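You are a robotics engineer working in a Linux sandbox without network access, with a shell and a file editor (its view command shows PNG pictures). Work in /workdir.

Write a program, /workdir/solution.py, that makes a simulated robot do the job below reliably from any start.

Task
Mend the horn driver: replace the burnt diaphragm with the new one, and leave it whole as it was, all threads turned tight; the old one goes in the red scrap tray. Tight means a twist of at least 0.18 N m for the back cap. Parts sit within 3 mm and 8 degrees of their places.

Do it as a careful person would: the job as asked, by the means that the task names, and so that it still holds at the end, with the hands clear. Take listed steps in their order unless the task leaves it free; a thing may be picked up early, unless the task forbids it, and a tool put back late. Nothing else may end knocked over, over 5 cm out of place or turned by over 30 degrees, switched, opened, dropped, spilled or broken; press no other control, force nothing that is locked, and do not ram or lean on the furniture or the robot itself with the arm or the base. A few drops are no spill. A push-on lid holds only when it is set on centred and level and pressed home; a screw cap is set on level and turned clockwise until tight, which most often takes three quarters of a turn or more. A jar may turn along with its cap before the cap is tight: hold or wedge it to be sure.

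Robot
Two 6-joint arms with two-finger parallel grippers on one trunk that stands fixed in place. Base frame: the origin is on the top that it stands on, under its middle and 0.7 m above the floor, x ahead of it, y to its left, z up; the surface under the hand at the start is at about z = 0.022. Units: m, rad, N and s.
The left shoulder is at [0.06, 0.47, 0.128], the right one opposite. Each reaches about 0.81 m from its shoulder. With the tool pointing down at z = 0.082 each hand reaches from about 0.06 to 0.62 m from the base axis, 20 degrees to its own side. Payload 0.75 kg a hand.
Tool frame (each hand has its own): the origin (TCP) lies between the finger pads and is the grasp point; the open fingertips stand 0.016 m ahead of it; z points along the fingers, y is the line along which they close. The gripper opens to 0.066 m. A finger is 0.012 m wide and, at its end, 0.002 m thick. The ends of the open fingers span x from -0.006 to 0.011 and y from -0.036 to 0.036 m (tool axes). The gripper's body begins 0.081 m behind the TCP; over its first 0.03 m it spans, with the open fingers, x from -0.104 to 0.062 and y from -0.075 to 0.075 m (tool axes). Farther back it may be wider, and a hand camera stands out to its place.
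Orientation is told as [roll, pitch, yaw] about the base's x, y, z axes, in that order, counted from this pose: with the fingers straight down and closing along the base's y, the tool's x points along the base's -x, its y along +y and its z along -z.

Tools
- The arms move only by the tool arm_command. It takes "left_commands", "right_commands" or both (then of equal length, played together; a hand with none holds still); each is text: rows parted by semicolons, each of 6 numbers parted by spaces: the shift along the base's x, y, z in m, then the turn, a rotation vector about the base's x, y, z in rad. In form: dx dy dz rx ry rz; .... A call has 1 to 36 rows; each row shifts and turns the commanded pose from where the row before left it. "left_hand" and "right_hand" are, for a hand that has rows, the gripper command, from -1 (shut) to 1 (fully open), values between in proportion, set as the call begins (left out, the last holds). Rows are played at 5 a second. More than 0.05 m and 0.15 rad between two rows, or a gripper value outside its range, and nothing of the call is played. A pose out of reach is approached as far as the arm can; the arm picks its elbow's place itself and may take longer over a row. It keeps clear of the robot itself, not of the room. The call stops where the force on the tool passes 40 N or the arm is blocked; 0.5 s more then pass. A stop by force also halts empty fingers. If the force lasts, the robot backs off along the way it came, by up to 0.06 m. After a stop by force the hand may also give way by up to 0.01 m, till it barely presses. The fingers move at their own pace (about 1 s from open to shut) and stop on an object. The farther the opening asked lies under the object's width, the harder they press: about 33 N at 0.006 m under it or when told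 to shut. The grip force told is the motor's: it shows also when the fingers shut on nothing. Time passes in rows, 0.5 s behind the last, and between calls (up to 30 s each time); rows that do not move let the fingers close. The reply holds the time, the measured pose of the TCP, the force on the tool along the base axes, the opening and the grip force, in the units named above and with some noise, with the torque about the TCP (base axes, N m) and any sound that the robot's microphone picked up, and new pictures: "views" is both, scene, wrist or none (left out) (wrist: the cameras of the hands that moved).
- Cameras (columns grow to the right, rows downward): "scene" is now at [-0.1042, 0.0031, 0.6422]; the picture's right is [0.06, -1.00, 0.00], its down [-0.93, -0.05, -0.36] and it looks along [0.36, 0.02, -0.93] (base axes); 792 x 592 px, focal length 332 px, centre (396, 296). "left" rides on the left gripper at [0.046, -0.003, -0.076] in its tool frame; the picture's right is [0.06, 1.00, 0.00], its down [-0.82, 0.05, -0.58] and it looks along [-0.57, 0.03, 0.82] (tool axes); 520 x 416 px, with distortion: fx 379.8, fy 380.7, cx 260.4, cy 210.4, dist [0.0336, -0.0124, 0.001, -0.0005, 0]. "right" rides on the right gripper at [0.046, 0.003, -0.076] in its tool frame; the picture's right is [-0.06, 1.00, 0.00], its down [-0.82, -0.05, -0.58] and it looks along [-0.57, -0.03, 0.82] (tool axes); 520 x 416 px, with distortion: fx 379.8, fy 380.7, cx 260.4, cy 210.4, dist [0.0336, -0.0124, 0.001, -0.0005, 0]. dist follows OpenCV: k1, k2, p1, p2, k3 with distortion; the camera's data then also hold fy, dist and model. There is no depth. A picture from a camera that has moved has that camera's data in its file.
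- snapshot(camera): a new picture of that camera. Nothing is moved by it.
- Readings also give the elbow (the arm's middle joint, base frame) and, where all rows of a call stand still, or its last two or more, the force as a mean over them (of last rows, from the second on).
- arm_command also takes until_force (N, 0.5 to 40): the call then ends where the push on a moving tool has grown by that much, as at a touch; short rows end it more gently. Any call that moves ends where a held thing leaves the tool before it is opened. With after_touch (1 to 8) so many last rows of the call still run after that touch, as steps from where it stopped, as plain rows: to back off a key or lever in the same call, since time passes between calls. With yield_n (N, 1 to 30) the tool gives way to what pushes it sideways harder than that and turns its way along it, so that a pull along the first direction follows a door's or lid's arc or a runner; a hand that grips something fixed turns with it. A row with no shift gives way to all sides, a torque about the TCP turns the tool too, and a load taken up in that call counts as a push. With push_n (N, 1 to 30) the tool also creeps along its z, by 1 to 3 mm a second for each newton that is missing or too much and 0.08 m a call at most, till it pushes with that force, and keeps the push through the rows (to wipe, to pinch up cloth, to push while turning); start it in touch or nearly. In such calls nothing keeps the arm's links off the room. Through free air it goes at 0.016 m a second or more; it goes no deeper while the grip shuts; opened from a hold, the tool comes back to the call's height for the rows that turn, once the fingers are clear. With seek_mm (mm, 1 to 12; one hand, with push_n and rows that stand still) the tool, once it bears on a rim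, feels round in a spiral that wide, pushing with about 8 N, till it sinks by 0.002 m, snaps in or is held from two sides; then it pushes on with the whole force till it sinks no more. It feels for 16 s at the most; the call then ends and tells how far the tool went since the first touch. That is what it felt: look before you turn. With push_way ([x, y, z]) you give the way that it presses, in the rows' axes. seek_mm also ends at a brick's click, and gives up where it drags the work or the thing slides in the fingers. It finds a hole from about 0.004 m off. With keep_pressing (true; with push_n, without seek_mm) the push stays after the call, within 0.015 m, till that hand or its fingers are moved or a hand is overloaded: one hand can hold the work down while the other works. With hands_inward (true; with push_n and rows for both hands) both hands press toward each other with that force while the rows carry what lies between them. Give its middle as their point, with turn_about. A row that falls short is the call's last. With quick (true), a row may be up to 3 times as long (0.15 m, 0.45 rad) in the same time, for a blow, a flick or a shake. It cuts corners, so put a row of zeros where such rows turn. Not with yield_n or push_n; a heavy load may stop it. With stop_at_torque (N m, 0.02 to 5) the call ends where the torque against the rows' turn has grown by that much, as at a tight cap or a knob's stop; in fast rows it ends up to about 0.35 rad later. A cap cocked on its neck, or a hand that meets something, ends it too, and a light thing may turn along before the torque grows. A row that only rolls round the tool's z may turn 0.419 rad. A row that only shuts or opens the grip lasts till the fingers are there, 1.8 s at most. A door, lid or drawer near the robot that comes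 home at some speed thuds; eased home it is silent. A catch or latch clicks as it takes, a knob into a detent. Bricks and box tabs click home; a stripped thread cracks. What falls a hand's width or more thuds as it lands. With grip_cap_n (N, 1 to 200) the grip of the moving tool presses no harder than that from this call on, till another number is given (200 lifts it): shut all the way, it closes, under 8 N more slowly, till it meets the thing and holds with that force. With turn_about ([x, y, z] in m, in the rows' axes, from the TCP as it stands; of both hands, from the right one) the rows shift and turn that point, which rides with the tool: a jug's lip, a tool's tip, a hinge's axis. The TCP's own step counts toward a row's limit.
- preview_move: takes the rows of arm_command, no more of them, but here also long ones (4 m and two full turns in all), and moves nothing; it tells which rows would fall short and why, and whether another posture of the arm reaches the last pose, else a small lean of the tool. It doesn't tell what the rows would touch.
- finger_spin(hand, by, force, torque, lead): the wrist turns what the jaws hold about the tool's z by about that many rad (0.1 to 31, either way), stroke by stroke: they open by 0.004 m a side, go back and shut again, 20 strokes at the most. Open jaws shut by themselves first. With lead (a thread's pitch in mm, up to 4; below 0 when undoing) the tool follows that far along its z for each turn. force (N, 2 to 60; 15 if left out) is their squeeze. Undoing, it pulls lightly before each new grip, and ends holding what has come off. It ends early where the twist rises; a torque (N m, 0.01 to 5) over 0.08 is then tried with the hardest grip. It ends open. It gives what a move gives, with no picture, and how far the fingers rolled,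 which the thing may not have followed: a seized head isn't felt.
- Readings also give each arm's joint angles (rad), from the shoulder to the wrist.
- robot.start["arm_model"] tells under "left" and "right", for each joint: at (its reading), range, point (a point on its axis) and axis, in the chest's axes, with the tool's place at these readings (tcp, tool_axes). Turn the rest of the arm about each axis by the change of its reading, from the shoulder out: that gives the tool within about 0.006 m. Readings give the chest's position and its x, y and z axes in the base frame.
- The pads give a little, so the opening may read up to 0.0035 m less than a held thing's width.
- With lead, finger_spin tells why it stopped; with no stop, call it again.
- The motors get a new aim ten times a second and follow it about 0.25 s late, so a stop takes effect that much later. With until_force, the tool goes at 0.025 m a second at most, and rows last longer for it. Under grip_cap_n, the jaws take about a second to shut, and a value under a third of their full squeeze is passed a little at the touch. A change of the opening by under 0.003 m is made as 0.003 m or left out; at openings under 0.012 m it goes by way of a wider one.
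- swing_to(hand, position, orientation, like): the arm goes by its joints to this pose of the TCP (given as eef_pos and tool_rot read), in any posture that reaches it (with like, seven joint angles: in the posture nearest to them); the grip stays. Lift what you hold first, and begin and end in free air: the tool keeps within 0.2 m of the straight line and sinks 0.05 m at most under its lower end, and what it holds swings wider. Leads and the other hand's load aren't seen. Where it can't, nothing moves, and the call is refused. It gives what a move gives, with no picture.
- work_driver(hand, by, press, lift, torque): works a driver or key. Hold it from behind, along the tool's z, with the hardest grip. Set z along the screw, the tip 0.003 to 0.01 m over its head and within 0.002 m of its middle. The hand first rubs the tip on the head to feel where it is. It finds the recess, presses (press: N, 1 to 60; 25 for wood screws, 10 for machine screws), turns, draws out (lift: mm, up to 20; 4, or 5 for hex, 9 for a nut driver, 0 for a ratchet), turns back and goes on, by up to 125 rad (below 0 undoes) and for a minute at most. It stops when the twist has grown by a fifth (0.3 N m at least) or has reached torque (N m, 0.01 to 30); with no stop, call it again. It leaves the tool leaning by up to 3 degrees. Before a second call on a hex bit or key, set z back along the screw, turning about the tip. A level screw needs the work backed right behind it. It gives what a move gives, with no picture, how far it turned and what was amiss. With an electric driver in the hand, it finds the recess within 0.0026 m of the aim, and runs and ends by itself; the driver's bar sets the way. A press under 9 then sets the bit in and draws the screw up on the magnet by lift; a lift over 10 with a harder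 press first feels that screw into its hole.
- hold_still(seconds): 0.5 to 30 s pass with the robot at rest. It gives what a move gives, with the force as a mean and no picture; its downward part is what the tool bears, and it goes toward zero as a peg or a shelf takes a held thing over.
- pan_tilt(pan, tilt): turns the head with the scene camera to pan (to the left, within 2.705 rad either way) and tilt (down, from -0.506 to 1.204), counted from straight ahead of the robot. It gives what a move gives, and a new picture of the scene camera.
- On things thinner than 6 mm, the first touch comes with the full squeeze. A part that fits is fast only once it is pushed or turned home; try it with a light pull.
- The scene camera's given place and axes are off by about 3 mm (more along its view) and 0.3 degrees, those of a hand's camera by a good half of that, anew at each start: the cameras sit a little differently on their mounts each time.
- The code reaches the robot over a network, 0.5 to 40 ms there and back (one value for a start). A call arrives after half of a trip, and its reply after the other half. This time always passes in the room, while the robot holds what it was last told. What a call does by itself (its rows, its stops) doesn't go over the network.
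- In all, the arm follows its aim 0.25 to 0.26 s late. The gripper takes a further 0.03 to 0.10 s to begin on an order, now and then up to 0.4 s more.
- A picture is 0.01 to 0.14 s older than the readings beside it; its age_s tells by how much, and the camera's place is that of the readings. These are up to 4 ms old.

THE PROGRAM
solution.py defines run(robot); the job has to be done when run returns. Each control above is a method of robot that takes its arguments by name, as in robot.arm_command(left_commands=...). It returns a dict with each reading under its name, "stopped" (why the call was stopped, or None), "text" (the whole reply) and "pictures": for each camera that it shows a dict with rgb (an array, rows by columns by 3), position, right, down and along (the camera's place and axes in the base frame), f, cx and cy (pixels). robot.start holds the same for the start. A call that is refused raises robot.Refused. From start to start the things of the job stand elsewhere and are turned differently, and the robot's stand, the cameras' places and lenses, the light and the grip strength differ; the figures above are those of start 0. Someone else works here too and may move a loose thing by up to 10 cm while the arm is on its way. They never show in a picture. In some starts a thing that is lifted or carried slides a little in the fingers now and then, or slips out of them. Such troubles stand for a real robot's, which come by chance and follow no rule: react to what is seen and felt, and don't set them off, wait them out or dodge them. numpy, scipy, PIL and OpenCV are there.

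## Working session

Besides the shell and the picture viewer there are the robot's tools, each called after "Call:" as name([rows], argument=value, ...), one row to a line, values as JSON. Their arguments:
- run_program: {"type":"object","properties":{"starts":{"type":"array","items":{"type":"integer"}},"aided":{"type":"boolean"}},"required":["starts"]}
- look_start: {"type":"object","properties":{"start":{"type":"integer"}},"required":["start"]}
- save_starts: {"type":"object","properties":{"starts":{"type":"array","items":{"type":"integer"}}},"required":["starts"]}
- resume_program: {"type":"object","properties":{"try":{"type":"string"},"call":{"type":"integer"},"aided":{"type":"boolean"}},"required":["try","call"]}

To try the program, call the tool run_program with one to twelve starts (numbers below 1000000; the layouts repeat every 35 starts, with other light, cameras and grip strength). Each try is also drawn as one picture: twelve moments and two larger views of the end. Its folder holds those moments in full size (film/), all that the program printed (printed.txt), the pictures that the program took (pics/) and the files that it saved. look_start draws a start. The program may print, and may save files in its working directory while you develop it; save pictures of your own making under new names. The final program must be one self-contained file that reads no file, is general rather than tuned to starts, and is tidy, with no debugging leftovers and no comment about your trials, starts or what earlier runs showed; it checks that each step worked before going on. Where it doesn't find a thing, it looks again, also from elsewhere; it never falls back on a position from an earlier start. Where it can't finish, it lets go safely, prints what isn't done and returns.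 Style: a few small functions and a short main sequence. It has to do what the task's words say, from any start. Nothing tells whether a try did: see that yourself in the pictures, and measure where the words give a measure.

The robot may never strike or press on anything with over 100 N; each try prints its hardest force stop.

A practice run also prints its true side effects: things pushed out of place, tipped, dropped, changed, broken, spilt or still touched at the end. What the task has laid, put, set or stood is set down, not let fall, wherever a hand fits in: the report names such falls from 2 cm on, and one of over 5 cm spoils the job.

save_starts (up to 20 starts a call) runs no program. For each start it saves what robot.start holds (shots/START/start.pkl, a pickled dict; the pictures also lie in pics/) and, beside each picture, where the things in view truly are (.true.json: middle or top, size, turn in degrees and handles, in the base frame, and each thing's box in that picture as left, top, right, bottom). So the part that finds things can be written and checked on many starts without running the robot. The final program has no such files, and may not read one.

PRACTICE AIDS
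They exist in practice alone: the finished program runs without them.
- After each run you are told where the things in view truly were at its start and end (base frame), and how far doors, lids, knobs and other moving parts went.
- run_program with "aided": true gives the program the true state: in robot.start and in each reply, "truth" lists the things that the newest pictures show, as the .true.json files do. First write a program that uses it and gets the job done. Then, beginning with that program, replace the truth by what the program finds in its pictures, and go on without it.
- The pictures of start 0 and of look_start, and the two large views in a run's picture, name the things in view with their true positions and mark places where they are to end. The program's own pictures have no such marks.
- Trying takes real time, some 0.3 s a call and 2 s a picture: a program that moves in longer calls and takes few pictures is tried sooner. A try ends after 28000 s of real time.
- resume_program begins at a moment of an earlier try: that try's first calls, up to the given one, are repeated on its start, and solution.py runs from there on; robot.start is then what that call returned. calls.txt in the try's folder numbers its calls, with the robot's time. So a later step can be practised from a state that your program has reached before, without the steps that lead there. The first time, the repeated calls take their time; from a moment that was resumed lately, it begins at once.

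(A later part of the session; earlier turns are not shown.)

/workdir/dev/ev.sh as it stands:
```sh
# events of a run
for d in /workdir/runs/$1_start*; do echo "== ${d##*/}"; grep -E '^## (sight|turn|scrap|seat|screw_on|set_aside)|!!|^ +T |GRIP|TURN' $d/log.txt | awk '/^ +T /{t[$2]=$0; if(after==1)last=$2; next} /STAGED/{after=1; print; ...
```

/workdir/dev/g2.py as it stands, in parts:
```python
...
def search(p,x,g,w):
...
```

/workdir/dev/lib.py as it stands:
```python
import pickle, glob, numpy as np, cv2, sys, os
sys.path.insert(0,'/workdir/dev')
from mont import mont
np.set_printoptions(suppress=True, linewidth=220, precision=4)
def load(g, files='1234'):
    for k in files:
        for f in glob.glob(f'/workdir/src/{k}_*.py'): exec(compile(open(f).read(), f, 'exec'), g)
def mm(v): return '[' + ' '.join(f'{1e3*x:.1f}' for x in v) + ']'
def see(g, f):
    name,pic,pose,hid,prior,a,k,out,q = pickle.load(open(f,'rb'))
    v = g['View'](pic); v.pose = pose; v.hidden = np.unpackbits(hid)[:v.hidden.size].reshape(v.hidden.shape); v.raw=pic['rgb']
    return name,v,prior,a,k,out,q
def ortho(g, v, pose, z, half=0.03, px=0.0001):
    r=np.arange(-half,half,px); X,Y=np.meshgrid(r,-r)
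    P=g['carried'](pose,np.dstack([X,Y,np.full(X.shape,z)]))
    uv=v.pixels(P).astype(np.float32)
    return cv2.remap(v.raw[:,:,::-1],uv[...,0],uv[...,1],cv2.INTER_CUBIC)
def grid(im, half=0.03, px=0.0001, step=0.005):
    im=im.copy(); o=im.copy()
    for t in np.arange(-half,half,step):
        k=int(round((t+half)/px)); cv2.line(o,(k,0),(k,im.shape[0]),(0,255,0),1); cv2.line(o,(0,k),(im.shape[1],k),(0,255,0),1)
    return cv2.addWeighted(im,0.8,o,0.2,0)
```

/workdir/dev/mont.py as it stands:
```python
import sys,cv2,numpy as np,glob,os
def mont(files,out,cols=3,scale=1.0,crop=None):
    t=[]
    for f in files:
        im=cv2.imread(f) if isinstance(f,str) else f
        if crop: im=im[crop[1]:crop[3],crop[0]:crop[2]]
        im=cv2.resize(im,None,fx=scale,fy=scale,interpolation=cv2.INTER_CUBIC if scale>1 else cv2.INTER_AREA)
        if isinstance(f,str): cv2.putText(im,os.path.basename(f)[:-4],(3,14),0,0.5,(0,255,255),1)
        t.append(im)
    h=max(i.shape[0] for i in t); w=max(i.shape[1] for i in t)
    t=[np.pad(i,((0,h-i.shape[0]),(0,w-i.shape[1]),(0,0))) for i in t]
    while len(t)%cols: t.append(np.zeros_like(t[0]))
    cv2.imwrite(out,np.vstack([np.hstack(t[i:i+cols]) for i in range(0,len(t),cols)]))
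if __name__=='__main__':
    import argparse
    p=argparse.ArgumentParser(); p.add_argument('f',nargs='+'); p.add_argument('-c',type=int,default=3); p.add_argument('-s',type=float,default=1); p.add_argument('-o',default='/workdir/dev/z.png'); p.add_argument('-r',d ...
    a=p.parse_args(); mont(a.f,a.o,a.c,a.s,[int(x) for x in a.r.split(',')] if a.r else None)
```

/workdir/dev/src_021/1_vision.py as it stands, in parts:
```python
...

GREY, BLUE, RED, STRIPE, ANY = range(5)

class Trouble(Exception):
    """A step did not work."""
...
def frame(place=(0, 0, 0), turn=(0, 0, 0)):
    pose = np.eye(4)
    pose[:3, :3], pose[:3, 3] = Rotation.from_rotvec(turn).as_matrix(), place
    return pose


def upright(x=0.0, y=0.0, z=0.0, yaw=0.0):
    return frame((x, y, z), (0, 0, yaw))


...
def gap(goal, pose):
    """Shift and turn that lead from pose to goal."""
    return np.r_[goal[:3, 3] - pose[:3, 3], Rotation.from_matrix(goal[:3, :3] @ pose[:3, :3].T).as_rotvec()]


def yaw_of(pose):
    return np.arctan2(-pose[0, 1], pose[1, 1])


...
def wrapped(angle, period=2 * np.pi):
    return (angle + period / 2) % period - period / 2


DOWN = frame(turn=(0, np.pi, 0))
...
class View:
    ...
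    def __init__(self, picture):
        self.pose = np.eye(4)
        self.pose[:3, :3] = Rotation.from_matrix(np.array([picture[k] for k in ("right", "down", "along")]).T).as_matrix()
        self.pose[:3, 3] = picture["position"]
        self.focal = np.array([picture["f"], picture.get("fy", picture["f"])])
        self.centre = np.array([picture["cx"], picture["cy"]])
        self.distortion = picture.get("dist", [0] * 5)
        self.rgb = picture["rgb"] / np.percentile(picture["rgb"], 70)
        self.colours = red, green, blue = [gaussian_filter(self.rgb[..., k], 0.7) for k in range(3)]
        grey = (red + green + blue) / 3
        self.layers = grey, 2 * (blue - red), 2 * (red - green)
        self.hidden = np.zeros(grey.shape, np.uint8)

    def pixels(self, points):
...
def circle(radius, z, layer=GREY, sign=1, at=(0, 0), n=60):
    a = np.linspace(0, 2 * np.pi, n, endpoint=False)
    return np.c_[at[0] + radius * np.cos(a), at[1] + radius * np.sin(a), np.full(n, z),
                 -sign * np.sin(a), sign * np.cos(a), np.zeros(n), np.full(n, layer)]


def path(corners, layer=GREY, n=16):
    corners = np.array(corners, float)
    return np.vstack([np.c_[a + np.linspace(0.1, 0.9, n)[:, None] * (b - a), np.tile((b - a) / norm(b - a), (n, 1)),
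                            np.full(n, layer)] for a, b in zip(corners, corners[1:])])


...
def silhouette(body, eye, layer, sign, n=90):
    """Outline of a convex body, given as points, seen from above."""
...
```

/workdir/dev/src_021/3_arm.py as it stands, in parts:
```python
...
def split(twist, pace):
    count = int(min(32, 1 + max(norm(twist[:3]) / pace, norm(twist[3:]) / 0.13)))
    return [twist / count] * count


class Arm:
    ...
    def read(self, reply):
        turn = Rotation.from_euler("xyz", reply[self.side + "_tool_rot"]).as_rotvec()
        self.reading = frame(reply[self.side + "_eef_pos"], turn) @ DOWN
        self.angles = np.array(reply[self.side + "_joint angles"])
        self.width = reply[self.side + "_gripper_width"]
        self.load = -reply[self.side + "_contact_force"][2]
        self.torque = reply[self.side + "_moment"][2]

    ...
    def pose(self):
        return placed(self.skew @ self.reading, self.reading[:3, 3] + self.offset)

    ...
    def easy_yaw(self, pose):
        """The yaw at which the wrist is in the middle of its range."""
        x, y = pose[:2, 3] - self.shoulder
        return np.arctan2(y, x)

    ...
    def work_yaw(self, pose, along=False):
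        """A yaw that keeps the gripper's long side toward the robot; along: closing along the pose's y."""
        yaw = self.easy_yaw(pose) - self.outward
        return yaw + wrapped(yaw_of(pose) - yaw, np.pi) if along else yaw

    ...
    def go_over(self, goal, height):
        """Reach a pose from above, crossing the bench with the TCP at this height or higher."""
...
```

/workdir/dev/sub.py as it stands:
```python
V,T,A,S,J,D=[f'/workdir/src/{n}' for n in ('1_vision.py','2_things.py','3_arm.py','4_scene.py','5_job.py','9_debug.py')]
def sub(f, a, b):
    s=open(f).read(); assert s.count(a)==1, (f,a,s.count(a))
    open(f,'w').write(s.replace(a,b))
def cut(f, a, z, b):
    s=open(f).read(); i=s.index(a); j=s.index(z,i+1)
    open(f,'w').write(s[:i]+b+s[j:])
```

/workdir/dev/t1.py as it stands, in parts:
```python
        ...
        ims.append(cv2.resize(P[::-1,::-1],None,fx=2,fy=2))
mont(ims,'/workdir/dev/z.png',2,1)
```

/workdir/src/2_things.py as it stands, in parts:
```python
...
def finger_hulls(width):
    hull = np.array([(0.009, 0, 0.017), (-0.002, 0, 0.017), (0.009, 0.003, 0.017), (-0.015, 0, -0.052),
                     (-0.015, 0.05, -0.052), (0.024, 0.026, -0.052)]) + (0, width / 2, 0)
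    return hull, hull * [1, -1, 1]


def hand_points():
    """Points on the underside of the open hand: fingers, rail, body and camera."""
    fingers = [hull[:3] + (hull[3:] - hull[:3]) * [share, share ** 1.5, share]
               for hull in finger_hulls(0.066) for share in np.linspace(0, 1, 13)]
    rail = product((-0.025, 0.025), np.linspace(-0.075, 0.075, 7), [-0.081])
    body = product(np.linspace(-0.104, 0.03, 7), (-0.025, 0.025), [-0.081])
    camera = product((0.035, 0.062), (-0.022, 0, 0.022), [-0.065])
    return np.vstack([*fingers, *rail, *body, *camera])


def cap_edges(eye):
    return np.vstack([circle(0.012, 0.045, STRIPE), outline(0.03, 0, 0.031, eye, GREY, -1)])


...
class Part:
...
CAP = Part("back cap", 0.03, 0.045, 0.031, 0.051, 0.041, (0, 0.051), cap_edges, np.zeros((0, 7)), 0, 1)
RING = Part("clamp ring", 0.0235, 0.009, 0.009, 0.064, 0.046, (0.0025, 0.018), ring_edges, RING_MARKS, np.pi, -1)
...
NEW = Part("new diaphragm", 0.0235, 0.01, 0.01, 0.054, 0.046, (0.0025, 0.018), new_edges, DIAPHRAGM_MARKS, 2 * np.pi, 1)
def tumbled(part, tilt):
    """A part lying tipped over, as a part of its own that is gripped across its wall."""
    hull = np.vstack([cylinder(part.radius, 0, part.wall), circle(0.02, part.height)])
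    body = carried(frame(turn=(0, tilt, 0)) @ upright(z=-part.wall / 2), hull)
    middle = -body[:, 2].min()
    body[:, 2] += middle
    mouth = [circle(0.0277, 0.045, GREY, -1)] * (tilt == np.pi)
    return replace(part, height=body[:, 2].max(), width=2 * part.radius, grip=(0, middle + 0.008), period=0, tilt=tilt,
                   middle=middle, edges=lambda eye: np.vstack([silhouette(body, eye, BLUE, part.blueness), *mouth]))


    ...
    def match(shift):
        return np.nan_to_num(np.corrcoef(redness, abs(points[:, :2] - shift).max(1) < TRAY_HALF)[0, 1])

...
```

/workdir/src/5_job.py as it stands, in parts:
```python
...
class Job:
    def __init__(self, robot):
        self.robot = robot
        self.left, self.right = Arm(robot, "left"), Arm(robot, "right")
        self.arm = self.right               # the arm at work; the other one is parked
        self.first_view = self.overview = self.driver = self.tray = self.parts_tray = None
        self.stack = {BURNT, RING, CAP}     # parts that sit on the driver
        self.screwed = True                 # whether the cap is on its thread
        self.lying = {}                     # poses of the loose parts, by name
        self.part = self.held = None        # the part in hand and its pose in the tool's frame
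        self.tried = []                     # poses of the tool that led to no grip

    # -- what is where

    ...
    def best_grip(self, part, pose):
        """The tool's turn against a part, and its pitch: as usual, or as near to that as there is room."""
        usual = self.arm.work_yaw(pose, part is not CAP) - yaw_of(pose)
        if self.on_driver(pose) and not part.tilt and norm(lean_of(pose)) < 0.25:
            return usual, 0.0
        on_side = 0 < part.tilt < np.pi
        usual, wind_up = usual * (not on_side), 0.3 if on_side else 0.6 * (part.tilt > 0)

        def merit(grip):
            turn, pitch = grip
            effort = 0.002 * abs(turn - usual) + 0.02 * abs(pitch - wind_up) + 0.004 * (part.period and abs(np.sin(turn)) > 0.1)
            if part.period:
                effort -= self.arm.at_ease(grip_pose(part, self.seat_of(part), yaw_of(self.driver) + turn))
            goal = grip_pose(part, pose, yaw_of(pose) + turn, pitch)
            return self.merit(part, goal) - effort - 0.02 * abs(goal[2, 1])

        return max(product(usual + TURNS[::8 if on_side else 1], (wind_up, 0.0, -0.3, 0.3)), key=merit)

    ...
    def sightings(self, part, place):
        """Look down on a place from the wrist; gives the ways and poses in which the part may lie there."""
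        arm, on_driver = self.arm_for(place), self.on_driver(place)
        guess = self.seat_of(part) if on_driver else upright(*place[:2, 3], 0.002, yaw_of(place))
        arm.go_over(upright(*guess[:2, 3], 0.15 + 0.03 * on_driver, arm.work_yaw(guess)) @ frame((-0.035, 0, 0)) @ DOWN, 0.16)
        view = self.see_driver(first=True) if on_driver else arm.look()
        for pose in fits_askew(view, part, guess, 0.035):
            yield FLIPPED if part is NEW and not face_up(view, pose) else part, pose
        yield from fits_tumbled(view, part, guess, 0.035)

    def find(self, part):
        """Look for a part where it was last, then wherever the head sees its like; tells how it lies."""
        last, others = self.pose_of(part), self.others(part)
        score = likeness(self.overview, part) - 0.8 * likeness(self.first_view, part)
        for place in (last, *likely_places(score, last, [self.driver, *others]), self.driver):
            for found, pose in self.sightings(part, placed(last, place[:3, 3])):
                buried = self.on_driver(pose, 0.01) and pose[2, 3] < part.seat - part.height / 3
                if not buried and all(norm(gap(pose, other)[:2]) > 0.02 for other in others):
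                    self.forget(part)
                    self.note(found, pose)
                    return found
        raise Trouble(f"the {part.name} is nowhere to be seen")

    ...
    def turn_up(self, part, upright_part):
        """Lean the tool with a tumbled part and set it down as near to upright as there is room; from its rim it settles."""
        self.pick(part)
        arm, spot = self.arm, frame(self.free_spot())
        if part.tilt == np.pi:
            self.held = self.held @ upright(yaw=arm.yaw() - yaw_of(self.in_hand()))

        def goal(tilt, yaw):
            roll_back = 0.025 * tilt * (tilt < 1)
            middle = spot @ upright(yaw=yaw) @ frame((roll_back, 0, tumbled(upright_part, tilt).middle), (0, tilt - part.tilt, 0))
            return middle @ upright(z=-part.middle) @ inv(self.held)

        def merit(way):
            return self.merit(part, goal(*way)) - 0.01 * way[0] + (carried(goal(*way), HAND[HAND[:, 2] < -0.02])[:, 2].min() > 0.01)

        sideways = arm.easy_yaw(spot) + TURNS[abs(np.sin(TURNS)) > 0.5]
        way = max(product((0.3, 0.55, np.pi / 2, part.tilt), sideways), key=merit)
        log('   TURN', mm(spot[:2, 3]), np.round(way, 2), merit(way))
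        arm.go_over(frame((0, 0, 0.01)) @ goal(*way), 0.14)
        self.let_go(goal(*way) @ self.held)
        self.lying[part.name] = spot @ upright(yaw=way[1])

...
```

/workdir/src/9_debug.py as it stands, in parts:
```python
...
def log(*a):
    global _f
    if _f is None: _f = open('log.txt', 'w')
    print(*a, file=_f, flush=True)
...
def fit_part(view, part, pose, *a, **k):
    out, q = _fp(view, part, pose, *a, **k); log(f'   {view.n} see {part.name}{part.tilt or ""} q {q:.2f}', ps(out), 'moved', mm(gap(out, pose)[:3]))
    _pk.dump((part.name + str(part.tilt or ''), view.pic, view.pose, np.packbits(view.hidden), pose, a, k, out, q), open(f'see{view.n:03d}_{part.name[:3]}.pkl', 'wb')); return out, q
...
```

Call:
run_program(starts=[28,29,33], aided=true)

```text
start 28: the program ran to its end; ended at 1403 s after 902 calls; force stops 1, the hardest at 40 N; side effects: none; picture: runs/026_start28/film.png
truly, at the start (base frame, m): new diaphragm middle [0.118, 0.151, 0.01], turned -107.0 degrees; back cap middle [0.14, -0.05, 0.067], turned -90.0 degrees; scrap top [0.072, -0.197, 0.004], turned -90.0 degrees; subwoofer cabinet middle [0.407, -0.373, 0.109], turned -54.0 degrees; radio volume knob middle [0.341, 0.11, 0.106], turned to 0.0 degrees (shut 0.0, open 270.0); radio tuning knob middle [0.341, 0.133, 0.106], turned to 0.0 degrees (shut 0.0, open 270.0); amplifier board middle [0.356, -0.003, 0.066], turned -90.0 degrees; radio tone knob middle [0.341, 0.156, 0.106], turned to 0.0 degrees (shut 0.0, open 270.0); three-inch woofer middle [0.399, -0.056, 0.067], turned -78.0 degrees; blue amplifier lead middle [0.401, 0.009, 0.054]; red speaker wire middle [0.409, -0.246, 0.024]; black speaker wire middle [0.409, -0.242, 0.024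]; terminal tag middle [0.364, -0.082, 0.051], turned -40.0 degrees; square speaker box middle [0.405, -0.047, 0.026], turned -90.0 degrees; short cream wire middle [0.409, -0.099, 0.051], turned -90.0 degrees; small transformer middle [0.468, -0.007, 0.063], turned -132.0 degrees
truly, at the end (base frame, m): new diaphragm middle [0.14, -0.05, 0.059], turned -90.0 degrees; clamp ring middle [0.237, -0.137, 0.023], turned 84.0 degrees; back cap middle [0.239, 0.0, 0.023], turned 32.0 degrees; burnt diaphragm middle [0.074, -0.198, 0.009], turned 52.0 degrees; scrap top [0.072, -0.197, 0.004], turned -90.0 degrees; radio tone knob middle [0.341, 0.156, 0.106], turned to 0.0 degrees (shut 0.0, open 270.0); radio tuning knob middle [0.341, 0.133, 0.106], turned to 0.0 degrees (shut 0.0, open 270.0); radio volume knob middle [0.341, 0.11, 0.106], turned to 0.0 degrees (shut 0.0, open 270.0); white parts tray middle [0.095, 0.197, 0.007], turned -107.0 degrees; red scrap tray middle [0.072, -0.197, 0.013], turned -90.0 degrees; black rubber strip middle [0.248, -0.349, 0.002], turned -89.0 degrees; portable radio middle [0.365, 0.196, 0.057], turned -90.0 degrees; pink repair ticket middle [0.29, -0.338, 0.001], its own corners [[0.301, -0.302, 0.0], [0.253, -0.337, 0.0], [0.279, -0.374, 0.0], [0.327, -0.339, 0.0]], 100% lying open; subwoofer cabinet middle [0.407, -0.373, 0.109], turned -54.0 degrees; horn driver magnet middle [0.14, -0.05, 0.036], turned -90.0 degrees; blue cable hank middle [0.433, 0.256, 0.062], turned -90.0 degrees
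truly, parts that move: radio volume knob turns from 0 (shut) to 270 (open) degrees: 0 at the start, 0 to 0 on the way, 0 at the end; radio tuning knob turns from 0 (shut) to 270 (open) degrees: 0 at the start, 0 to 0 on the way, 0 at the end; radio tone knob turns from 0 (shut) to 270 (open) degrees: 0 at the start, 0 to 0 on the way, 0 at the end; right bench drawer slides from 0 (shut) to 280 (open) mm: 0 at the start, 0 to 0 on the way, 0 at the end; left bench drawer slides from 0 (shut) to 280 (open) mm: 0 at the start, 0 to 0 on the way, 0 at the end
Done: take the back cap off
Done: take the clamp ring off
burnt diaphragm: stopped in row 4 (right hand): the force on the tool passed its limit at 40 N (the readings are from after the stop); the commanded pose is now the measured one
burnt diaphragm: staged: flip
Done: put the burnt diaphragm in the scrap tray
new diaphragm: the new diaphragm is not where it should be
new diaphragm: staged: flip
Done: fit the new diaphragm
clamp ring: staged: flip
clamp ring: the clamp ring is nowhere to be seen
clamp ring: the clamp ring is nowhere to be seen
clamp ring: the clamp ring is not where it should be
clamp ring: the clamp ring is not where it should be
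Not done: put the clamp ring back
Not done: screw the back cap on tight

start 29: the program ran to its end; ended at 1267 s after 803 calls; force stops 0; side effects: blue cable was pushed out of place; radio was pushed out of place; new woofer was pushed out of place; picture: runs/026_start29/film.png
truly, at the start (base frame, m): new diaphragm middle [0.186, 0.194, 0.01], turned -79.0 degrees; back cap middle [0.14, 0.0, 0.067], turned -90.0 degrees; scrap top [0.127, -0.153, 0.004], turned -107.0 degrees; radio volume knob middle [0.341, 0.16, 0.106], turned to 0.0 degrees (shut 0.0, open 270.0); radio tuning knob middle [0.341, 0.183, 0.106], turned to 0.0 degrees (shut 0.0, open 270.0); radio tone knob middle [0.341, 0.206, 0.106], turned to 0.0 degrees (shut 0.0, open 270.0); radio mode slider middle [0.34, 0.245, 0.104], slid to 0.0 (shut 0.0, open 0.012); terminal tag middle [0.364, -0.032, 0.051], turned -40.0 degrees; short cream wire middle [0.409, -0.049, 0.051], turned -90.0 degrees; black speaker wire middle [0.409, -0.192, 0.024]; red speaker wire middle [0.409, -0.196, 0.024]; amplifier board middle [0.356, 0.047, 0.066], turned -90.0 degrees; subwoofer cabinet middle [0.407, -0.323, 0.109], turned -54.0 degrees; three-inch woofer middle [0.399, -0.006, 0.067], turned -78.0 degrees; blue amplifier lead middle [0.401, 0.059, 0.054]; portable radio middle [0.365, 0.246, 0.057], turned -90.0 degrees
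truly, at the end (base frame, m): new diaphragm middle [0.14, -0.001, 0.059], turned -90.0 degrees; clamp ring middle [0.238, -0.065, 0.023], turned 88.0 degrees; back cap middle [0.238, 0.036, 0.023], turned 31.0 degrees; burnt diaphragm middle [0.127, -0.153, 0.009], turned -22.0 degrees; scrap top [0.127, -0.153, 0.004], turned -107.0 degrees; radio volume knob middle [0.301, 0.29, 0.106], turned to 0.3 degrees (shut 0.0, open 270.0); radio tuning knob middle [0.309, 0.311, 0.106], turned to 0.0 degrees (shut 0.0, open 270.0); radio tone knob middle [0.317, 0.333, 0.106], turned to 0.0 degrees (shut 0.0, open 270.0); white parts tray middle [0.144, 0.224, 0.007], turned -80.0 degrees; black rubber strip middle [0.248, -0.299, 0.002], turned -89.0 degrees; red scrap tray middle [0.127, -0.153, 0.013], turned -107.0 degrees; pink repair ticket middle [0.29, -0.288, 0.001], its own corners [[0.301, -0.252, 0.0], [0.252, -0.287, 0.0], [0.279, -0.324, 0.0], [0.327, -0.289, 0.0]], 100% lying open; subwoofer cabinet middle [0.407, -0.323, 0.109], turned -54.0 degrees; portable radio middle [0.353, 0.362, 0.057], turned -110.0 degrees; amplifier board middle [0.356, 0.047, 0.066], turned -90.0 degrees; blue cable hank middle [0.431, 0.389, 0.062], turned -116.0 degrees
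truly, parts that move: radio volume knob turns from 0 (shut) to 270 (open) degrees: 0 at the start, 0 to 0.3 on the way, 0.3 at the end; radio tuning knob turns from 0 (shut) to 270 (open) degrees: 0 at the start, 0 to 0 on the way, 0 at the end; radio tone knob turns from 0 (shut) to 270 (open) degrees: 0 at the start, 0 to 0 on the way, 0 at the end; radio mode slider slides from 0 (shut) to 12 (open) mm: 0 at the start, 0 to 0 on the way, 0 at the end; right bench drawer slides from 0 (shut) to 280 (open) mm: 0 at the start, 0 to 0 on the way, 0 at the end; left bench drawer slides from 0 (shut) to 280 (open) mm: 0 at the start, 0 to 0 on the way, 0 at the end
Done: take the back cap off
Done: take the clamp ring off
burnt diaphragm: staged: flip
Done: put the burnt diaphragm in the scrap tray
new diaphragm: stopped in row 4 (left hand): the arm was blocked (hand on something outside); the commanded pose is now the measured one
Done: fit the new diaphragm
clamp ring: the hand is blocked
clamp ring: staged: flip
clamp ring: the clamp ring is nowhere to be seen
clamp ring: the clamp ring is nowhere to be seen
clamp ring: the clamp ring is nowhere to be seen
Not done: put the clamp ring back
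Not done: screw the back cap on tight

start 33: the program ran to its end; ended at 1579 s after 977 calls; force stops 0; side effects: none; picture: runs/026_start33/film.png
truly, at the start (base frame, m): new diaphragm middle [0.162, 0.12, 0.01], turned -92.0 degrees; back cap middle [0.14, -0.05, 0.067], turned -90.0 degrees; scrap top [0.08, -0.242, 0.004], turned -71.0 degrees; subwoofer cabinet middle [0.407, -0.373, 0.109], turned -54.0 degrees; new four-inch woofer middle [0.31, 0.45, 0.024], turned -90.0 degrees; insulating tape middle [0.43, 0.52, 0.01], turned -90.0 degrees; red speaker wire middle [0.409, -0.246, 0.024]; black speaker wire middle [0.409, -0.242, 0.024]; sanding block middle [0.45, 0.605, 0.015], turned 0.0 degrees; pink repair ticket middle [0.29, -0.338, 0.001], its own corners [[0.301, -0.302, 0.0], [0.252, -0.337, 0.0], [0.279, -0.374, 0.0], [0.327, -0.339, 0.0]], 100% lying open; blue cable hank middle [0.433, 0.256, 0.062], turned -90.0 degrees; black flat screwdriver middle [0.483, -0.526, 0.029], turned -83.0 degrees; hand brush middle [0.615, 0.522, 0.039], turned -90.0 degrees; screw dish middle [0.29, 0.585, 0.01], turned -90.0 degrees; black rubber strip middle [0.248, -0.349, 0.002], turned -89.0 degrees; radio cord middle [0.585, 0.384, 0.013]
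truly, at the end (base frame, m): new diaphragm middle [0.244, 0.086, 0.024], turned -85.0 degrees; clamp ring middle [0.23, -0.141, 0.005], turned -82.0 degrees; back cap middle [0.232, 0.002, 0.023], turned 33.0 degrees; burnt diaphragm middle [0.08, -0.241, 0.009], turned -171.0 degrees; scrap top [0.08, -0.242, 0.004], turned -71.0 degrees; radio tone knob middle [0.341, 0.156, 0.106], turned to 0.0 degrees (shut 0.0, open 270.0); radio tuning knob middle [0.341, 0.133, 0.106], turned to 0.0 degrees (shut 0.0, open 270.0); red scrap tray middle [0.08, -0.242, 0.013], turned -71.0 degrees; radio volume knob middle [0.341, 0.11, 0.106], turned to 0.0 degrees (shut 0.0, open 270.0); white parts tray middle [0.128, 0.151, 0.007], turned -92.0 degrees; black rubber strip middle [0.248, -0.349, 0.002], turned -89.0 degrees; pink repair ticket middle [0.29, -0.338, 0.001], its own corners [[0.301, -0.302, 0.0], [0.252, -0.337, 0.0], [0.279, -0.374, 0.0], [0.327, -0.339, 0.0]], 100% lying open; portable radio middle [0.365, 0.196, 0.057], turned -90.0 degrees; subwoofer cabinet middle [0.407, -0.373, 0.109], turned -54.0 degrees; blue cable hank middle [0.433, 0.256, 0.062], turned -90.0 degrees; horn driver magnet middle [0.14, -0.05, 0.036], turned -90.0 degrees
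truly, parts that move: radio tone knob turns from 0 (shut) to 270 (open) degrees: 0 at the start, 0 to 0 on the way, 0 at the end; radio tuning knob turns from 0 (shut) to 270 (open) degrees: 0 at the start, 0 to 0 on the way, 0 at the end; radio volume knob turns from 0 (shut) to 270 (open) degrees: 0 at the start, 0 to 0 on the way, 0 at the end; right bench drawer slides from 0 (shut) to 280 (open) mm: 0 at the start, 0 to 0 on the way, 0 at the end; left bench drawer slides from 0 (shut) to 280 (open) mm: 0 at the start, 0 to 0 on the way, 0 at the end
Done: take the back cap off
Done: take the clamp ring off
burnt diaphragm: staged: flip
Done: put the burnt diaphragm in the scrap tray
new diaphragm: staged: flip
new diaphragm: the new diaphragm does not come upright
new diaphragm: the new diaphragm does not come upright
new diaphragm: missed the new diaphragm
new diaphragm: stopped in row 4 (left hand): the held thing left the tool; the commanded pose is now the measured one
Not done: fit the new diaphragm
Not done: put the clamp ring back
Not done: screw the back cap on tight
```

```bash
cd /workdir; sh dev/ev.sh 026 150 | cut -c1-420; echo; grep -B14 -m1 'TROUBLE stopped' runs/026_start29/log.txt | grep -v ' T ' | cut -c1-215; echo;  grep -B7 -m1 'TROUBLE stopped' runs/026_start28/log.txt | grep -v ' T ' | cut -c1-215
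```

```text
== 026_start28

set_aside back: G(2.39 0.0 0.9939) 
set_aside clamp: G(-3.14 0.0 0.9917) 
set_aside burnt: G(-3.14 0.0 0.9917) G(-2.36 0.6 1.0059) G(2.36 0.6 1.0068) G(2.36 0.6 1.0057) !! TROUBLE stopped in row 4 (right hand): the force on 
sight[230.9-226.6 G(-2.36 0.6 1.008) G(-2.75 0.6 1.0055) !! STAGED FLIP burnt diaphragm 1.9 1.0063316680979528
 T burnt diaphragm [0.2, -0.232, 0.005] 59.0 180
sight[224.0-234.0 
scrap burnt: G(0.0 0.0 1.008) G(0.0 0.0 1.008) G(2.36 0.6 1.008) !! TROUBLE the new diaphragm is not where it should be
sight[118.0150.0 sight[124.0212.0 G(0.0 0.6 1.008) !! STAGED FLIP new diaphragm 1.9 1.008
 T new diaphragm [0.203, 0.118, 0.005] -126.0 180
sight[230.096.0 
turn_up new: G(-2.36 0.6 1.008) TURN [230.0 96.0] [ 1.57 -0.36] 1.9922920367320511
sight[230.096.0 
turn_up new: G(0.0 0.0 1.0078) TURN [230.0 96.0] [ 1.57 -2.32] 1.9913326276045047
sight[230.096.0 
turn_up new: G(0.0 0.3 1.008) TURN [230.0 96.0] [ 0.55 -0.36] 2.0025
sight[230.096.0 
seat new: G(0.0 0.0 1.0047) G(-1.96 0.6 1.0011) G(-2.36 0.6 1.0024) !! STAGED FLIP clamp ring 1.7 1.008
 T clamp ring [0.246, -0.153, 0.024] 107.0 90
sight[232.0-134.0 sight[206.0-46.0 sight[112.0-188.0 sight[114.0-220.0 sight[38.0-168.0 sight[136.8-54.0 !! TROUBLE the clamp ring is nowhere to be se
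sight[232.0-134.0 
turn_up clamp: G(-3.14 0.3 1.008) TURN [232.0 -134.0] [ 1.57 -0.08] 1.9922920367320511
sight[232.0-134.0 sight[248.0-136.0 sight[206.0-46.0 sight[114.0-186.0 sight[114.0-222.0 sight[136.8-54.0 !! TROUBLE the clamp ring is nowhere to be s
sight[232.0-134.0 
turn_up clamp: G(-3.14 0.3 1.008) !! TROUBLE the clamp ring is not where it should be
sight[230.2-132.5 
turn_up clamp: G(-3.14 0.3 1.008) TURN [232.0 -134.0] [ 1.57 -0.08] 1.9922920367320511
sight[232.0-134.0 
turn_up clamp: G(-3.14 0.3 1.008) G(-3.14 0.3 1.008) TURN [232.0 -134.0] [ 1.57 -0.08] 1.9922920367320511
sight[232.0-134.0 
turn_up clamp: G(-3.14 0.3 1.008) !! TROUBLE the clamp ring is not where it should be

== 026_start29

set_aside back: G(2.41 0.0 1.008) 
set_aside clamp: G(-3.14 0.0 0.9889) 
set_aside burnt: G(-3.14 0.0 0.9889) G(2.75 0.6 1.008) !! STAGED FLIP burnt diaphragm 1.9 1.008
 T burnt diaphragm [0.207, -0.19, 0.005] 2.0 180
sight[236.0-200.0 
scrap burnt: G(1.18 0.0 1.008) G(2.75 0.6 1.008) G(-1.96 0.6 1.0064) G(1.18 0.6 1.0016) !! STAGED FLIP new diaphragm 1.8 1.008
!! TROUBLE stopped in row 4 (left hand): the arm was blocked (hand on something outside)
 T new diaphragm [0.18, 0.109, 0.005] -71.0 0
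sight[172.0108.0 
seat new: G(-1.96 0.0 1.008) G(-2.36 0.6 0.9975) G(-2.36 0.6 0.9983) !! TROUBLE the hand is blocked
sight[230.7-55.5 G(2.75 0.6 0.9912) !! STAGED FLIP clamp ring 1.7 1.007229251383331
 T clamp ring [0.235, -0.042, 0.023] 111.0 90
sight[236.0-58.0 sight[242.0-40.0 sight[110.0-106.0 sight[168.0-170.0 sight[154.0-118.0 sight[139.83.4 !! TROUBLE the clamp ring is nowhere to be seen
sight[236.0-58.0 
turn_up clamp: G(-3.14 0.3 1.0053) TURN [236.0 -58.0] [ 1.57 -0.01] 1.9922920367320511
sight[236.0-58.0 sight[208.0-2.0 sight[252.0-62.0 
turn_up clamp: G(-3.14 0.3 1.008) TURN [236.0 -58.0] [ 1.57 -0.01] 1.9922920367320511
sight[236.0-58.0 
turn_up clamp: G(-3.14 0.3 1.008) TURN [236.0 -58.0] [ 1.57 -0.01] 1.9922920367320511
sight[236.0-58.0 
turn_up clamp: G(-3.14 0.3 1.008) TURN [236.0 -58.0] [ 1.57 -0.01] 1.9922920367320511
sight[236.0-58.0 
turn_up clamp: G(-3.14 0.3 1.008) TURN [236.0 -58.0] [ 1.57 -0.01] 1.9922920367320511
sight[236.0-58.0 sight[208.0-2.0 sight[110.0-106.0 sight[154.0-118.0 sight[168.0-170.0 sight[139.83.4 !! TROUBLE the clamp ring is nowhere to be seen
sight[236.0-58.0 sight[208.0-2.0 sight[108.0-106.0 sight[154.0-118.0 sight[168.0-170.0 sight[139.83.4 !! TROUBLE the clamp ring is nowhere to be seen

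== 026_start33

set_aside back: G(2.38 0.0 0.9996) 
set_aside clamp: G(-3.14 0.0 0.9915) 
set_aside burnt: G(-3.14 0.0 0.9915) G(-3.14 0.6 1.008) G(-3.14 0.6 1.008) !! STAGED FLIP burnt diaphragm 1.7 1.0079764719778554
 T burnt diaphragm [0.262, -0.251, 0.005] 53.0 0
sight[230.0-238.0 
scrap burnt: G(-2.36 -0.3 1.0065) G(-2.36 -0.3 1.0035) G(2.75 0.6 1.008) G(-3.14 0.6 1.0075) !! STAGED FLIP new diaphragm 1.9 1.008
 T new diaphragm [0.229, 0.106, 0.011] 69.0 164
sight[244.092.0 
turn_up new: G(0.39 0.6 1.0029) G(0.39 0.6 1.008) TURN [244.0 92.0] [ 1.57 -0.33] 1.9922920367320511
sight[244.092.0 
turn_up new: G(-3.14 0.3 1.008) TURN [244.0 92.0] [ 1.57 -0.33] 1.9922920367320511
sight[244.092.0 
turn_up new: G(-3.14 0.3 1.008) G(-3.14 0.3 1.008) TURN [244.0 92.0] [ 1.57 -0.33] 1.9922920367320511
sight[244.092.0 
turn_up new: G(-3.14 0.3 1.008) TURN [244.0 92.0] [ 1.57 -0.33] 1.9922920367320511
sight[244.092.0 
turn_up new: G(-3.14 0.3 1.008) TURN [244.0 92.0] [ 1.57 -0.33] 1.9922920367320511
sight[244.092.0 
turn_up new: G(-3.14 0.3 1.008) G(-3.14 0.3 1.008) TURN [244.0 92.0] [ 1.57 -0.33] 1.9922920367320511
!! TROUBLE the new diaphragm does not come upright
sight[244.092.0 
turn_up new: G(-3.14 0.3 1.008) G(-3.14 0.3 1.008) TURN [244.0 92.0] [ 1.57 -0.33] 1.9922920367320511
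sight[244.092.0 
turn_up new: G(-3.14 0.3 1.008) G(0.0 0.0 1.008) TURN [244.0 92.0] [1.57 0.06] 1.9922920367320511
sight[244.092.0 
turn_up new: G(-3.14 0.3 1.008) TURN [244.0 92.0] [ 1.57 -0.33] 1.9922920367320511
sight[244.092.0 
turn_up new: G(0.0 0.0 1.0078) TURN [244.0 92.0] [1.57 0.06] 1.9922920367320511
sight[244.092.0 
turn_up new: G(0.0 0.0 1.0077) TURN [244.0 92.0] [1.57 0.06] 1.9922920367320511
sight[244.092.0 
turn_up new: G(0.0 0.0 1.0078) TURN [244.0 92.0] [1.57 0.06] 1.9922920367320511
!! TROUBLE the new diaphragm does not come upright
sight[244.092.0 
turn_up new: G(-3.14 0.3 1.008) TURN [244.0 92.0] [ 1.57 -0.33] 1.9922920367320511
sight[244.092.0 
turn_up new: G(-3.14 0.3 1.008) G(-3.14 0.3 1.008) !! TROUBLE missed the new diaphragm
sight[243.293.8 
turn_up new: G(0.0 0.0 1.0037) TURN [244.0 92.0] [1.57 0.06] 1.9922920367320511
!! TROUBLE stopped in row 4 (left hand): the held thing left the tool


301 448s l d[0.0 0.0 30.0 0.0 0.0 0.0] -> [176.6 202.1 42.5] [148.3 536.3] 1.31 F -1.0 0.7 0.8 Mz 0.04 w 0.0458 32.8 
   302 see new diaphragm q 0.87 [174.5 194.6 26.5] tilt[-17.8 -33.7] yaw 0.095 moved [1.4 -1.4 -0.3]
!! STAGED FLIP new diaphragm 1.8 1.008
303 455s l d[0.0 0.0 117.6 0.0 0.0 0.0] -> [177.3 200.3 159.0] [151.8 531.8] 1.309 F -0.2 -2.0 0.4 Mz 0.09 w 0.0445 33.0 
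304 458s l d[0.0 0.0 0.0 -607.1 -2207.9 -3363.0] -> [177.2 202.7 157.4] [159.3 527.5] -2.843 F -1.2 1.6 0.6 Mz -0.04 w 0.0445 33.0 
305 460s l d[11.2 -89.4 2.6 97.2 873.9 -323.5] -> [188.9 113.0 158.2] [872.8 294.4] -2.813 F -3.1 4.7 -1.0 Mz 0.0 w 0.0445 32.7 
306 460s l d[-0.3 1.4 3.9 -7.2 -10.4 3.0] -> [189.0 113.0 158.6] [875.4 289.2] -2.803 F -1.6 0.8 -2.1 Mz 0.04 w 0.0445 33.2 
307 462s l d[-0.6 0.3 -89.0 -3.8 -1.5 -9.7] -> [189.1 111.8 88.7] [870.3 296.6] -2.874 F -1.2 1.2 -0.6 Mz 0.05 w 0.0445 33.0 stopped in row 4 (left hand): the arm was blocked (hand on something outside); the command
!! TROUBLE stopped in row 4 (left hand): the arm was blocked (hand on something outside); the commanded pose is now the measured one

   187 see burnt diaphragm q 0.89 [230.9 -226.6 6.1] tilt[18.9 24.6] yaw -0.398 moved [0.3 1.0 -0.1]
188 279s r d[-0.7 1.7 -0.7 6.3 0.3 5.7] -> [239.6 -216.6 20.9] [-311.0 515.4] 2.024 F 3.0 -5.1 11.3 Mz 0.12 w 0.0656 0.3 
189 280s r d[-1.4 1.0 0.0 5.6 -9.3 -8.8] -> [239.4 -216.4 21.4] [-315.6 514.8] 2.023 F 5.7 -15.5 17.1 Mz 0.51 w 0.0656 0.0 
190 281s r d[-1.2 0.8 0.0 4.4 -7.2 -6.6] -> [238.7 -216.2 21.5] [-315.6 513.4] 2.014 F 5.6 -16.6 17.1 Mz 0.62 w 0.0656 0.0 
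191 283s r d[-0.6 0.4 0.0 1.7 -2.7 -1.8] -> [238.2 -216.3 21.8] [-314.9 514.2] 2.004 F 5.1 -18.6 20.0 Mz 0.63 w 0.0656 0.1 
192 284s r d[0.1 0.9 -0.5 3.1 2.7 5.6] -> [238.7 -215.8 21.6] [-320.9 508.6] 2.002 F 5.6 -19.8 20.4 Mz 0.66 w 0.0656 0.1 
193 285s r d[-0.4 0.4 -1.5 -20.0 0.4 -2.8] -> [238.9 -216.6 22.1] [-309.7 521.9] 2.014 F -0.7 -2.1 -0.1 Mz 0.02 w 0.0656 0.0 stopped in row 4 (right hand): the force on the tool passed its limit at 40 N (the reading
!! TROUBLE stopped in row 4 (right hand): the force on the tool passed its limit at 40 N (the readings are from after the stop); the commanded pose is now the measured one
```

```bash
cd /workdir; cat > /tmp/a.py <<'E'
import sys,time,re; sys.path.insert(0,'/workdir/dev')
from lib import *
load(globals(),'12345')
ims=[];cases=[]
for d in ('runs/026_start28','runs/026_start29'):
    L=open(d+'/log.txt').read().split('\n'); T=None; last=0
    for i,l in enumerate(L):
        m=re.match(r'\s+T clamp ring \[(.*?)\] (\S+) (\d+)',l)
        if m: T=(np.array(m.group(1).split(','),float),float(m.group(2)),int(m.group(3)))
        m=re.match(r'\s+(\d+) see clamp ring',l)
        if m and T and T[2]>80 and T[0][2]<0.026 and int(m.group(1))!=last:
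            last=int(m.group(1)); cases.append((f'{d}/see{last:03d}_cla.pkl',T))
pickle.dump(cases,open('/tmp/ringcases.pkl','wb'))
for f,T in cases:
    name,v,prior,a,k,out,q=see(globals(),f); x,y=v.pixels(T[0]); 
    if 40<x<480 and 40<y<376:
        s=v.focal[0]*0.04/norm(T[0]-v.pose[:3,3]); M=np.array([[s/75,0,x-s],[0,s/75,y-s]])
        im=cv2.warpAffine(v.raw[:,:,::-1],M,(150,150),flags=cv2.WARP_INVERSE_MAP|cv2.INTER_CUBIC); cv2.putText(im,f[-18:-8],(2,12),0,0.4,(0,255,255),1); ims.append(im)
print(len(cases),len(ims)); mont(ims[::max(1,len(ims)//27)][:27],'dev/z.png',9,1)
E
python /tmp/a.py
```

```text
70 52
```

View /workdir/dev/z.png

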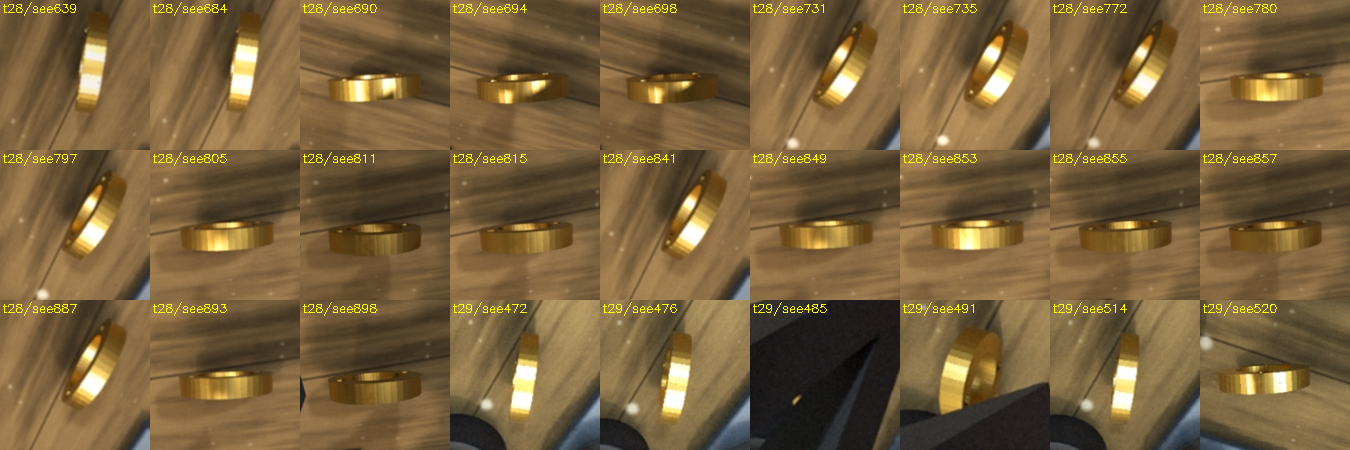

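```bash
cd /workdir; cat > /tmp/a.py <<'E'
import sys,time,re; sys.path.insert(0,'/workdir/dev')
from lib import *
load(globals(),'12345')
cases=pickle.load(open('/tmp/ringcases.pkl','rb'))
base=tumbled(RING,np.pi/2)
def lay(l):
    def e(eye):
        x=base.edges(eye).copy(); x[:,6]=l; return x
    return replace(base,edges=e)
def best(v,ly,g):
    F=[]
    for yaw in np.arange(-2,4)*np.pi/6:
        pose=fit_part(v,ly,upright(*g,yaw),0.035,0.01)[0]; F.append(fit_part(v,ly,pose,0.002,0.01))
    return max(F,key=lambda f:f[1])
R={k:[[],[],[]] for k in ('blue','any','sat')}
for f,T in cases[::2]:
    name,v,prior,a,k,out,q=see(globals(),f); x,y=v.pixels(T[0]); 
    if not(40<x<480 and 40<y<376) or v.hidden[int(y),int(x)]: continue
    v2=copy(v); r,g,b=v.colours; v2.layers=(v.layers[0],2*(b-r)/(v.layers[0]+0.1),v.layers[2])
    for k,(vv,ly) in dict(blue=(v,base),any=(v,lay(ANY)),sat=(v2,base)).items():
        p,m=best(vv,ly,(T[0][0]+0.01,T[0][1]-0.01,0.002)); err=norm(p[:2,3]-T[0][:2]); ye=wrapped(yaw_of(p)-np.radians(T[1]+90),np.pi)
        R[k][0].append(m); R[k][1].append(err); R[k][2].append(best(vv,ly,(T[0][0]-0.07,T[0][1]-0.05,0.002))[1])
for k,(m,e,fl) in R.items(): print(k,'\n true',np.round(m,2),'\n err',np.round(np.array(e)*1e3).astype(int),'\n false max',np.round(np.sort(fl)[-4:],2))
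E
python /tmp/a.py
```

```text
blue 
 true [0.64 0.52 0.34 0.56 0.6  0.64 0.57 0.63 0.52 0.6  0.52 0.5  0.93 0.68 0.37 0.61 0.67 0.59 0.68 0.47 0.64 0.61 0.62 0.63 0.61 0.53] 
 err [24 23 21 11 11 10  7 10 13  5 13  5  3  5 28  4  2  6  4 14  3  6  2  5  3  3] 
 false max [0.42 0.46 0.59 0.69]
any 
 true [0.6  0.64 0.31 0.54 0.51 0.54 0.8  0.59 0.5  0.83 0.56 0.62 0.38 0.53 0.44 0.78 0.81 0.78 0.86 0.88 0.77 0.73 0.7  0.74 0.8  0.82] 
 err [10 11 18 21 21 20  6 22 14  5 12 11 22  8  5  2  2  5  2  5  2  5  2  5  2  2] 
 false max [0.45 0.48 0.49 0.56]
sat 
 true [0.53 0.53 0.86 0.81 0.77 0.79 0.94 0.79 0.66 0.87 0.59 0.32 0.83 0.48 0.87 0.8  0.78 0.83 0.84 0.91 0.76 0.84 0.77 0.86 0.79 0.8 ] 
 err [41 39  6 10 10 10  6  9  3  4  4 26  1  5  6  3  3  6  3  5  3  5  3  5  3  3] 
 false max [0.47 0.48 0.49 0.5 ]
```

```bash
cd /workdir; cat > /tmp/e.py <<'E'
import sys; sys.path.insert(0,'/workdir/dev')
from sub import *
sub(V,'GREY, BLUE, RED, STRIPE, ANY = range(5)','GREY, BLUE, RED, TINT, STRIPE, ANY = range(6)')
sub(V,'self.layers = grey, 2 * (blue - red), 2 * (red - green)','self.layers = grey, 2 * (blue - red), 2 * (red - green), 2 * (blue - red) / (grey + 0.1)')
sub(T,'silhouette(body, eye, BLUE, part.blueness)','silhouette(body, eye, TINT, part.blueness)')
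cut(T,'def hand_points','def cap_edges','''def hand_points():
    """Points on the outside of the open hand: fingers, rail, body, camera and wrist."""
    fingers = [hull[:3] + (hull[3:] - hull[:3]) * [share, share ** 1.5, share]
               for hull in finger_hulls(0.066) for share in np.linspace(0, 1, 13)]
    rail = product((-0.025, 0.025), np.linspace(-0.075, 0.075, 7), (-0.081, -0.111))
    body = product(np.linspace(-0.104, 0.03, 7), (-0.03, 0.03), (-0.081, -0.111))
    camera = product((0.035, 0.062), (-0.022, 0, 0.022), (-0.065, -0.111))
    wrist = [circle(0.055, -z, n=8)[:, :3] for z in (0.14, 0.17, 0.2, 0.24)]
    return np.vstack([*fingers, *rail, *body, *camera, *wrist])


''')
sub(J,'usual, wind_up = usual * (not on_side), 0.3 if on_side else 0.6 * (part.tilt > 0)','usual, wind_up = usual * (not on_side), 0.6 * (part.tilt == np.pi)')
sub(J,'''        way = max(product((0.3, 0.55, np.pi / 2, part.tilt), sideways), key=merit)''','''        tilts = (0.3, 0.55) if upright_part is CAP else (0.55, 0.9)
        way = max(product((*tilts, np.pi / 2, part.tilt), sideways), key=merit)''')
sub(J,'''        arm.go_over(upright(*guess[:2, 3], 0.15 + 0.03 * on_driver, arm.work_yaw(guess)) @ frame((-0.035, 0, 0)) @ DOWN, 0.16)''','''        yaw = arm.easy_yaw(guess) if self.misses % 2 else arm.work_yaw(guess)
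        arm.go_over(upright(*guess[:2, 3], 0.15 + 0.03 * on_driver, yaw) @ frame((-0.035, 0, 0)) @ DOWN, 0.16)''')
sub(J,'''        raise Trouble(f"the {part.name} is nowhere to be seen")''','''        self.misses += 1
        raise Trouble(f"the {part.name} is nowhere to be seen")''')
sub(J,'''        self.tried = []                     # poses of the tool that led to no grip
''','''        self.tried = []                     # poses of the tool that led to no grip
        self.misses = 0                     # searches that found nothing; the next one looks from another side
''')
E
python /tmp/e.py; cat > /tmp/a.py <<'E'
import sys,time,re; sys.path.insert(0,'/workdir/dev')
from lib import *
load(globals(),'12345')
# tumbled fits: BLUE against TINT, on all recorded fits of tumbled parts outside the searches
P={'back cap':CAP,'new diaphragm':NEW}
R={}
for f in sorted(glob.glob('runs/02[0146]_start*/see*_[bn][ae][cw].pkl')):
    name,v,prior,a,k,out,q=see(globals(),f)
    m=re.match(r'(\D+)([\d.]+)',name)
    if not m or not k or q<0.4: continue
    part=P[m.group(1)]; t=float(m.group(2))
    if part is NEW and t>3: continue
    p,q2=fit_part(v,tumbled(part,t),prior,*a,**k)
    R.setdefault((part.name,round(t,2)),[]).append((q,q2,norm(gap(p,out)[:3])*1e3))
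for k,v in R.items(): v=np.array(v); print(k,len(v),'old',np.percentile(v[:,0],[0,10,50]).round(2),'new',np.percentile(v[:,1],[0,10,50]).round(2),'diff',np.percentile(v[:,2],[50,90,100]).round(1))
# searches for the cap
for d in sorted(glob.glob('runs/02[01]_start*')):
    L=open(d+'/log.txt').read().split('\n'); o=[]
    for i,l in enumerate(L):
        if l.startswith('## sightings back'):
            j=next(j for j in range(i,len(L)) if ' see back' in L[j]); n=int(L[j].split()[0])
            m=re.search(r'q \S+ \[(.*?)\].*moved \[(.*?)\]',L[j]); g=(np.array(m.group(1).split(),float)-np.array(m.group(2).split(),float))/1e3
            name,v,prior,a,k,out,q=see(globals(),f'{d}/see{n:03d}_bac.pkl')
            old=max([(float(re.search(r' q (\S+)',x).group(1)),x.split()[3][3:7]) for x in L[j:j+80] if re.match(rf'\s+{n} see back cap\d',x)] or [(0,'')])
            if old[0]==0: continue
            F=[]
            for t in (np.pi,2.17,np.pi/2):
                ly=tumbled(CAP,t)
                for yaw in np.arange(12 if t<3 else 1)*np.pi/6:
                    F.append((round(float(fit_part(v,ly,fit_part(v,ly,upright(*g,yaw),0.035,0.01)[0],0.002,0.01)[1]),2),round(t,2)))
            o.append(f'{n}:{old[0]}/{old[1]}>{max(F)[0]}/{max(F)[1]}')
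    if o: print(d[5:],*o)
E
python /tmp/a.py
```

```text
('back cap', 3.14) 24 old [0.47 0.57 0.81] new [0.52 0.64 0.76] diff [1.1 2.  5.4]
('back cap', 1.57) 16 old [0.87 0.88 0.91] new [0.71 0.73 0.77] diff [1.9 2.7 3.4]
('back cap', 2.17) 3 old [0.99 0.99 1.  ] new [0.92 0.93 0.96] diff [0.3 0.4 0.5]
('new diaphragm', 1.57) 53 old [0.6  0.75 0.86] new [0.63 0.77 0.87] diff [ 0.7  1.1 23.6]
020_start1 97:0.91/3.14>0.9/3.14 112:0.91/3.14>0.88/3.14 160:0.32/2.17>0.32/2.17 166:0.33/1.57>0.24/2.17 172:0.38/1.57>0.39/1.57 176:0.36/1.57>0.37/2.17 181:0.38/2.17>0.41/1.57 188:0.4/1.57>0.39/1.57 204:0.32/2.17>0.25/1.57 211:0.41/1.57>0.34/1.57 217:0.39/1.57>0.32/1.57 223:0.7/3.14>0.69/3.14 269:0.89/1.57>0.84/1.57
020_start2 98:0.89/1.57>0.82/1.57
021_start25 82:0.4/1.57>0.31/2.17 89:0.38/2.17>0.4/1.57 95:0.9/3.14>0.85/3.14 145:0.34/1.57>0.43/1.57 151:0.45/1.57>0.36/1.57 157:0.76/3.14>0.69/3.14 203:0.87/1.57>0.8/1.57
021_start26 82:0.42/2.17>0.36/2.17 89:0.93/3.14>0.86/3.14 136:0.89/1.57>0.81/1.57 535:0.43/1.57>0.31/1.57 541:0.38/2.17>0.42/2.17 547:0.39/1.57>0.39/2.17 555:0.84/2.17>0.79/2.17 604:0.39/1.57>0.36/2.17 610:0.84/3.14>0.82/3.14 637:0.89/3.14>0.85/3.14 666:0.87/3.14>0.82/3.14 715:0.89/1.57>0.76/1.57
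```

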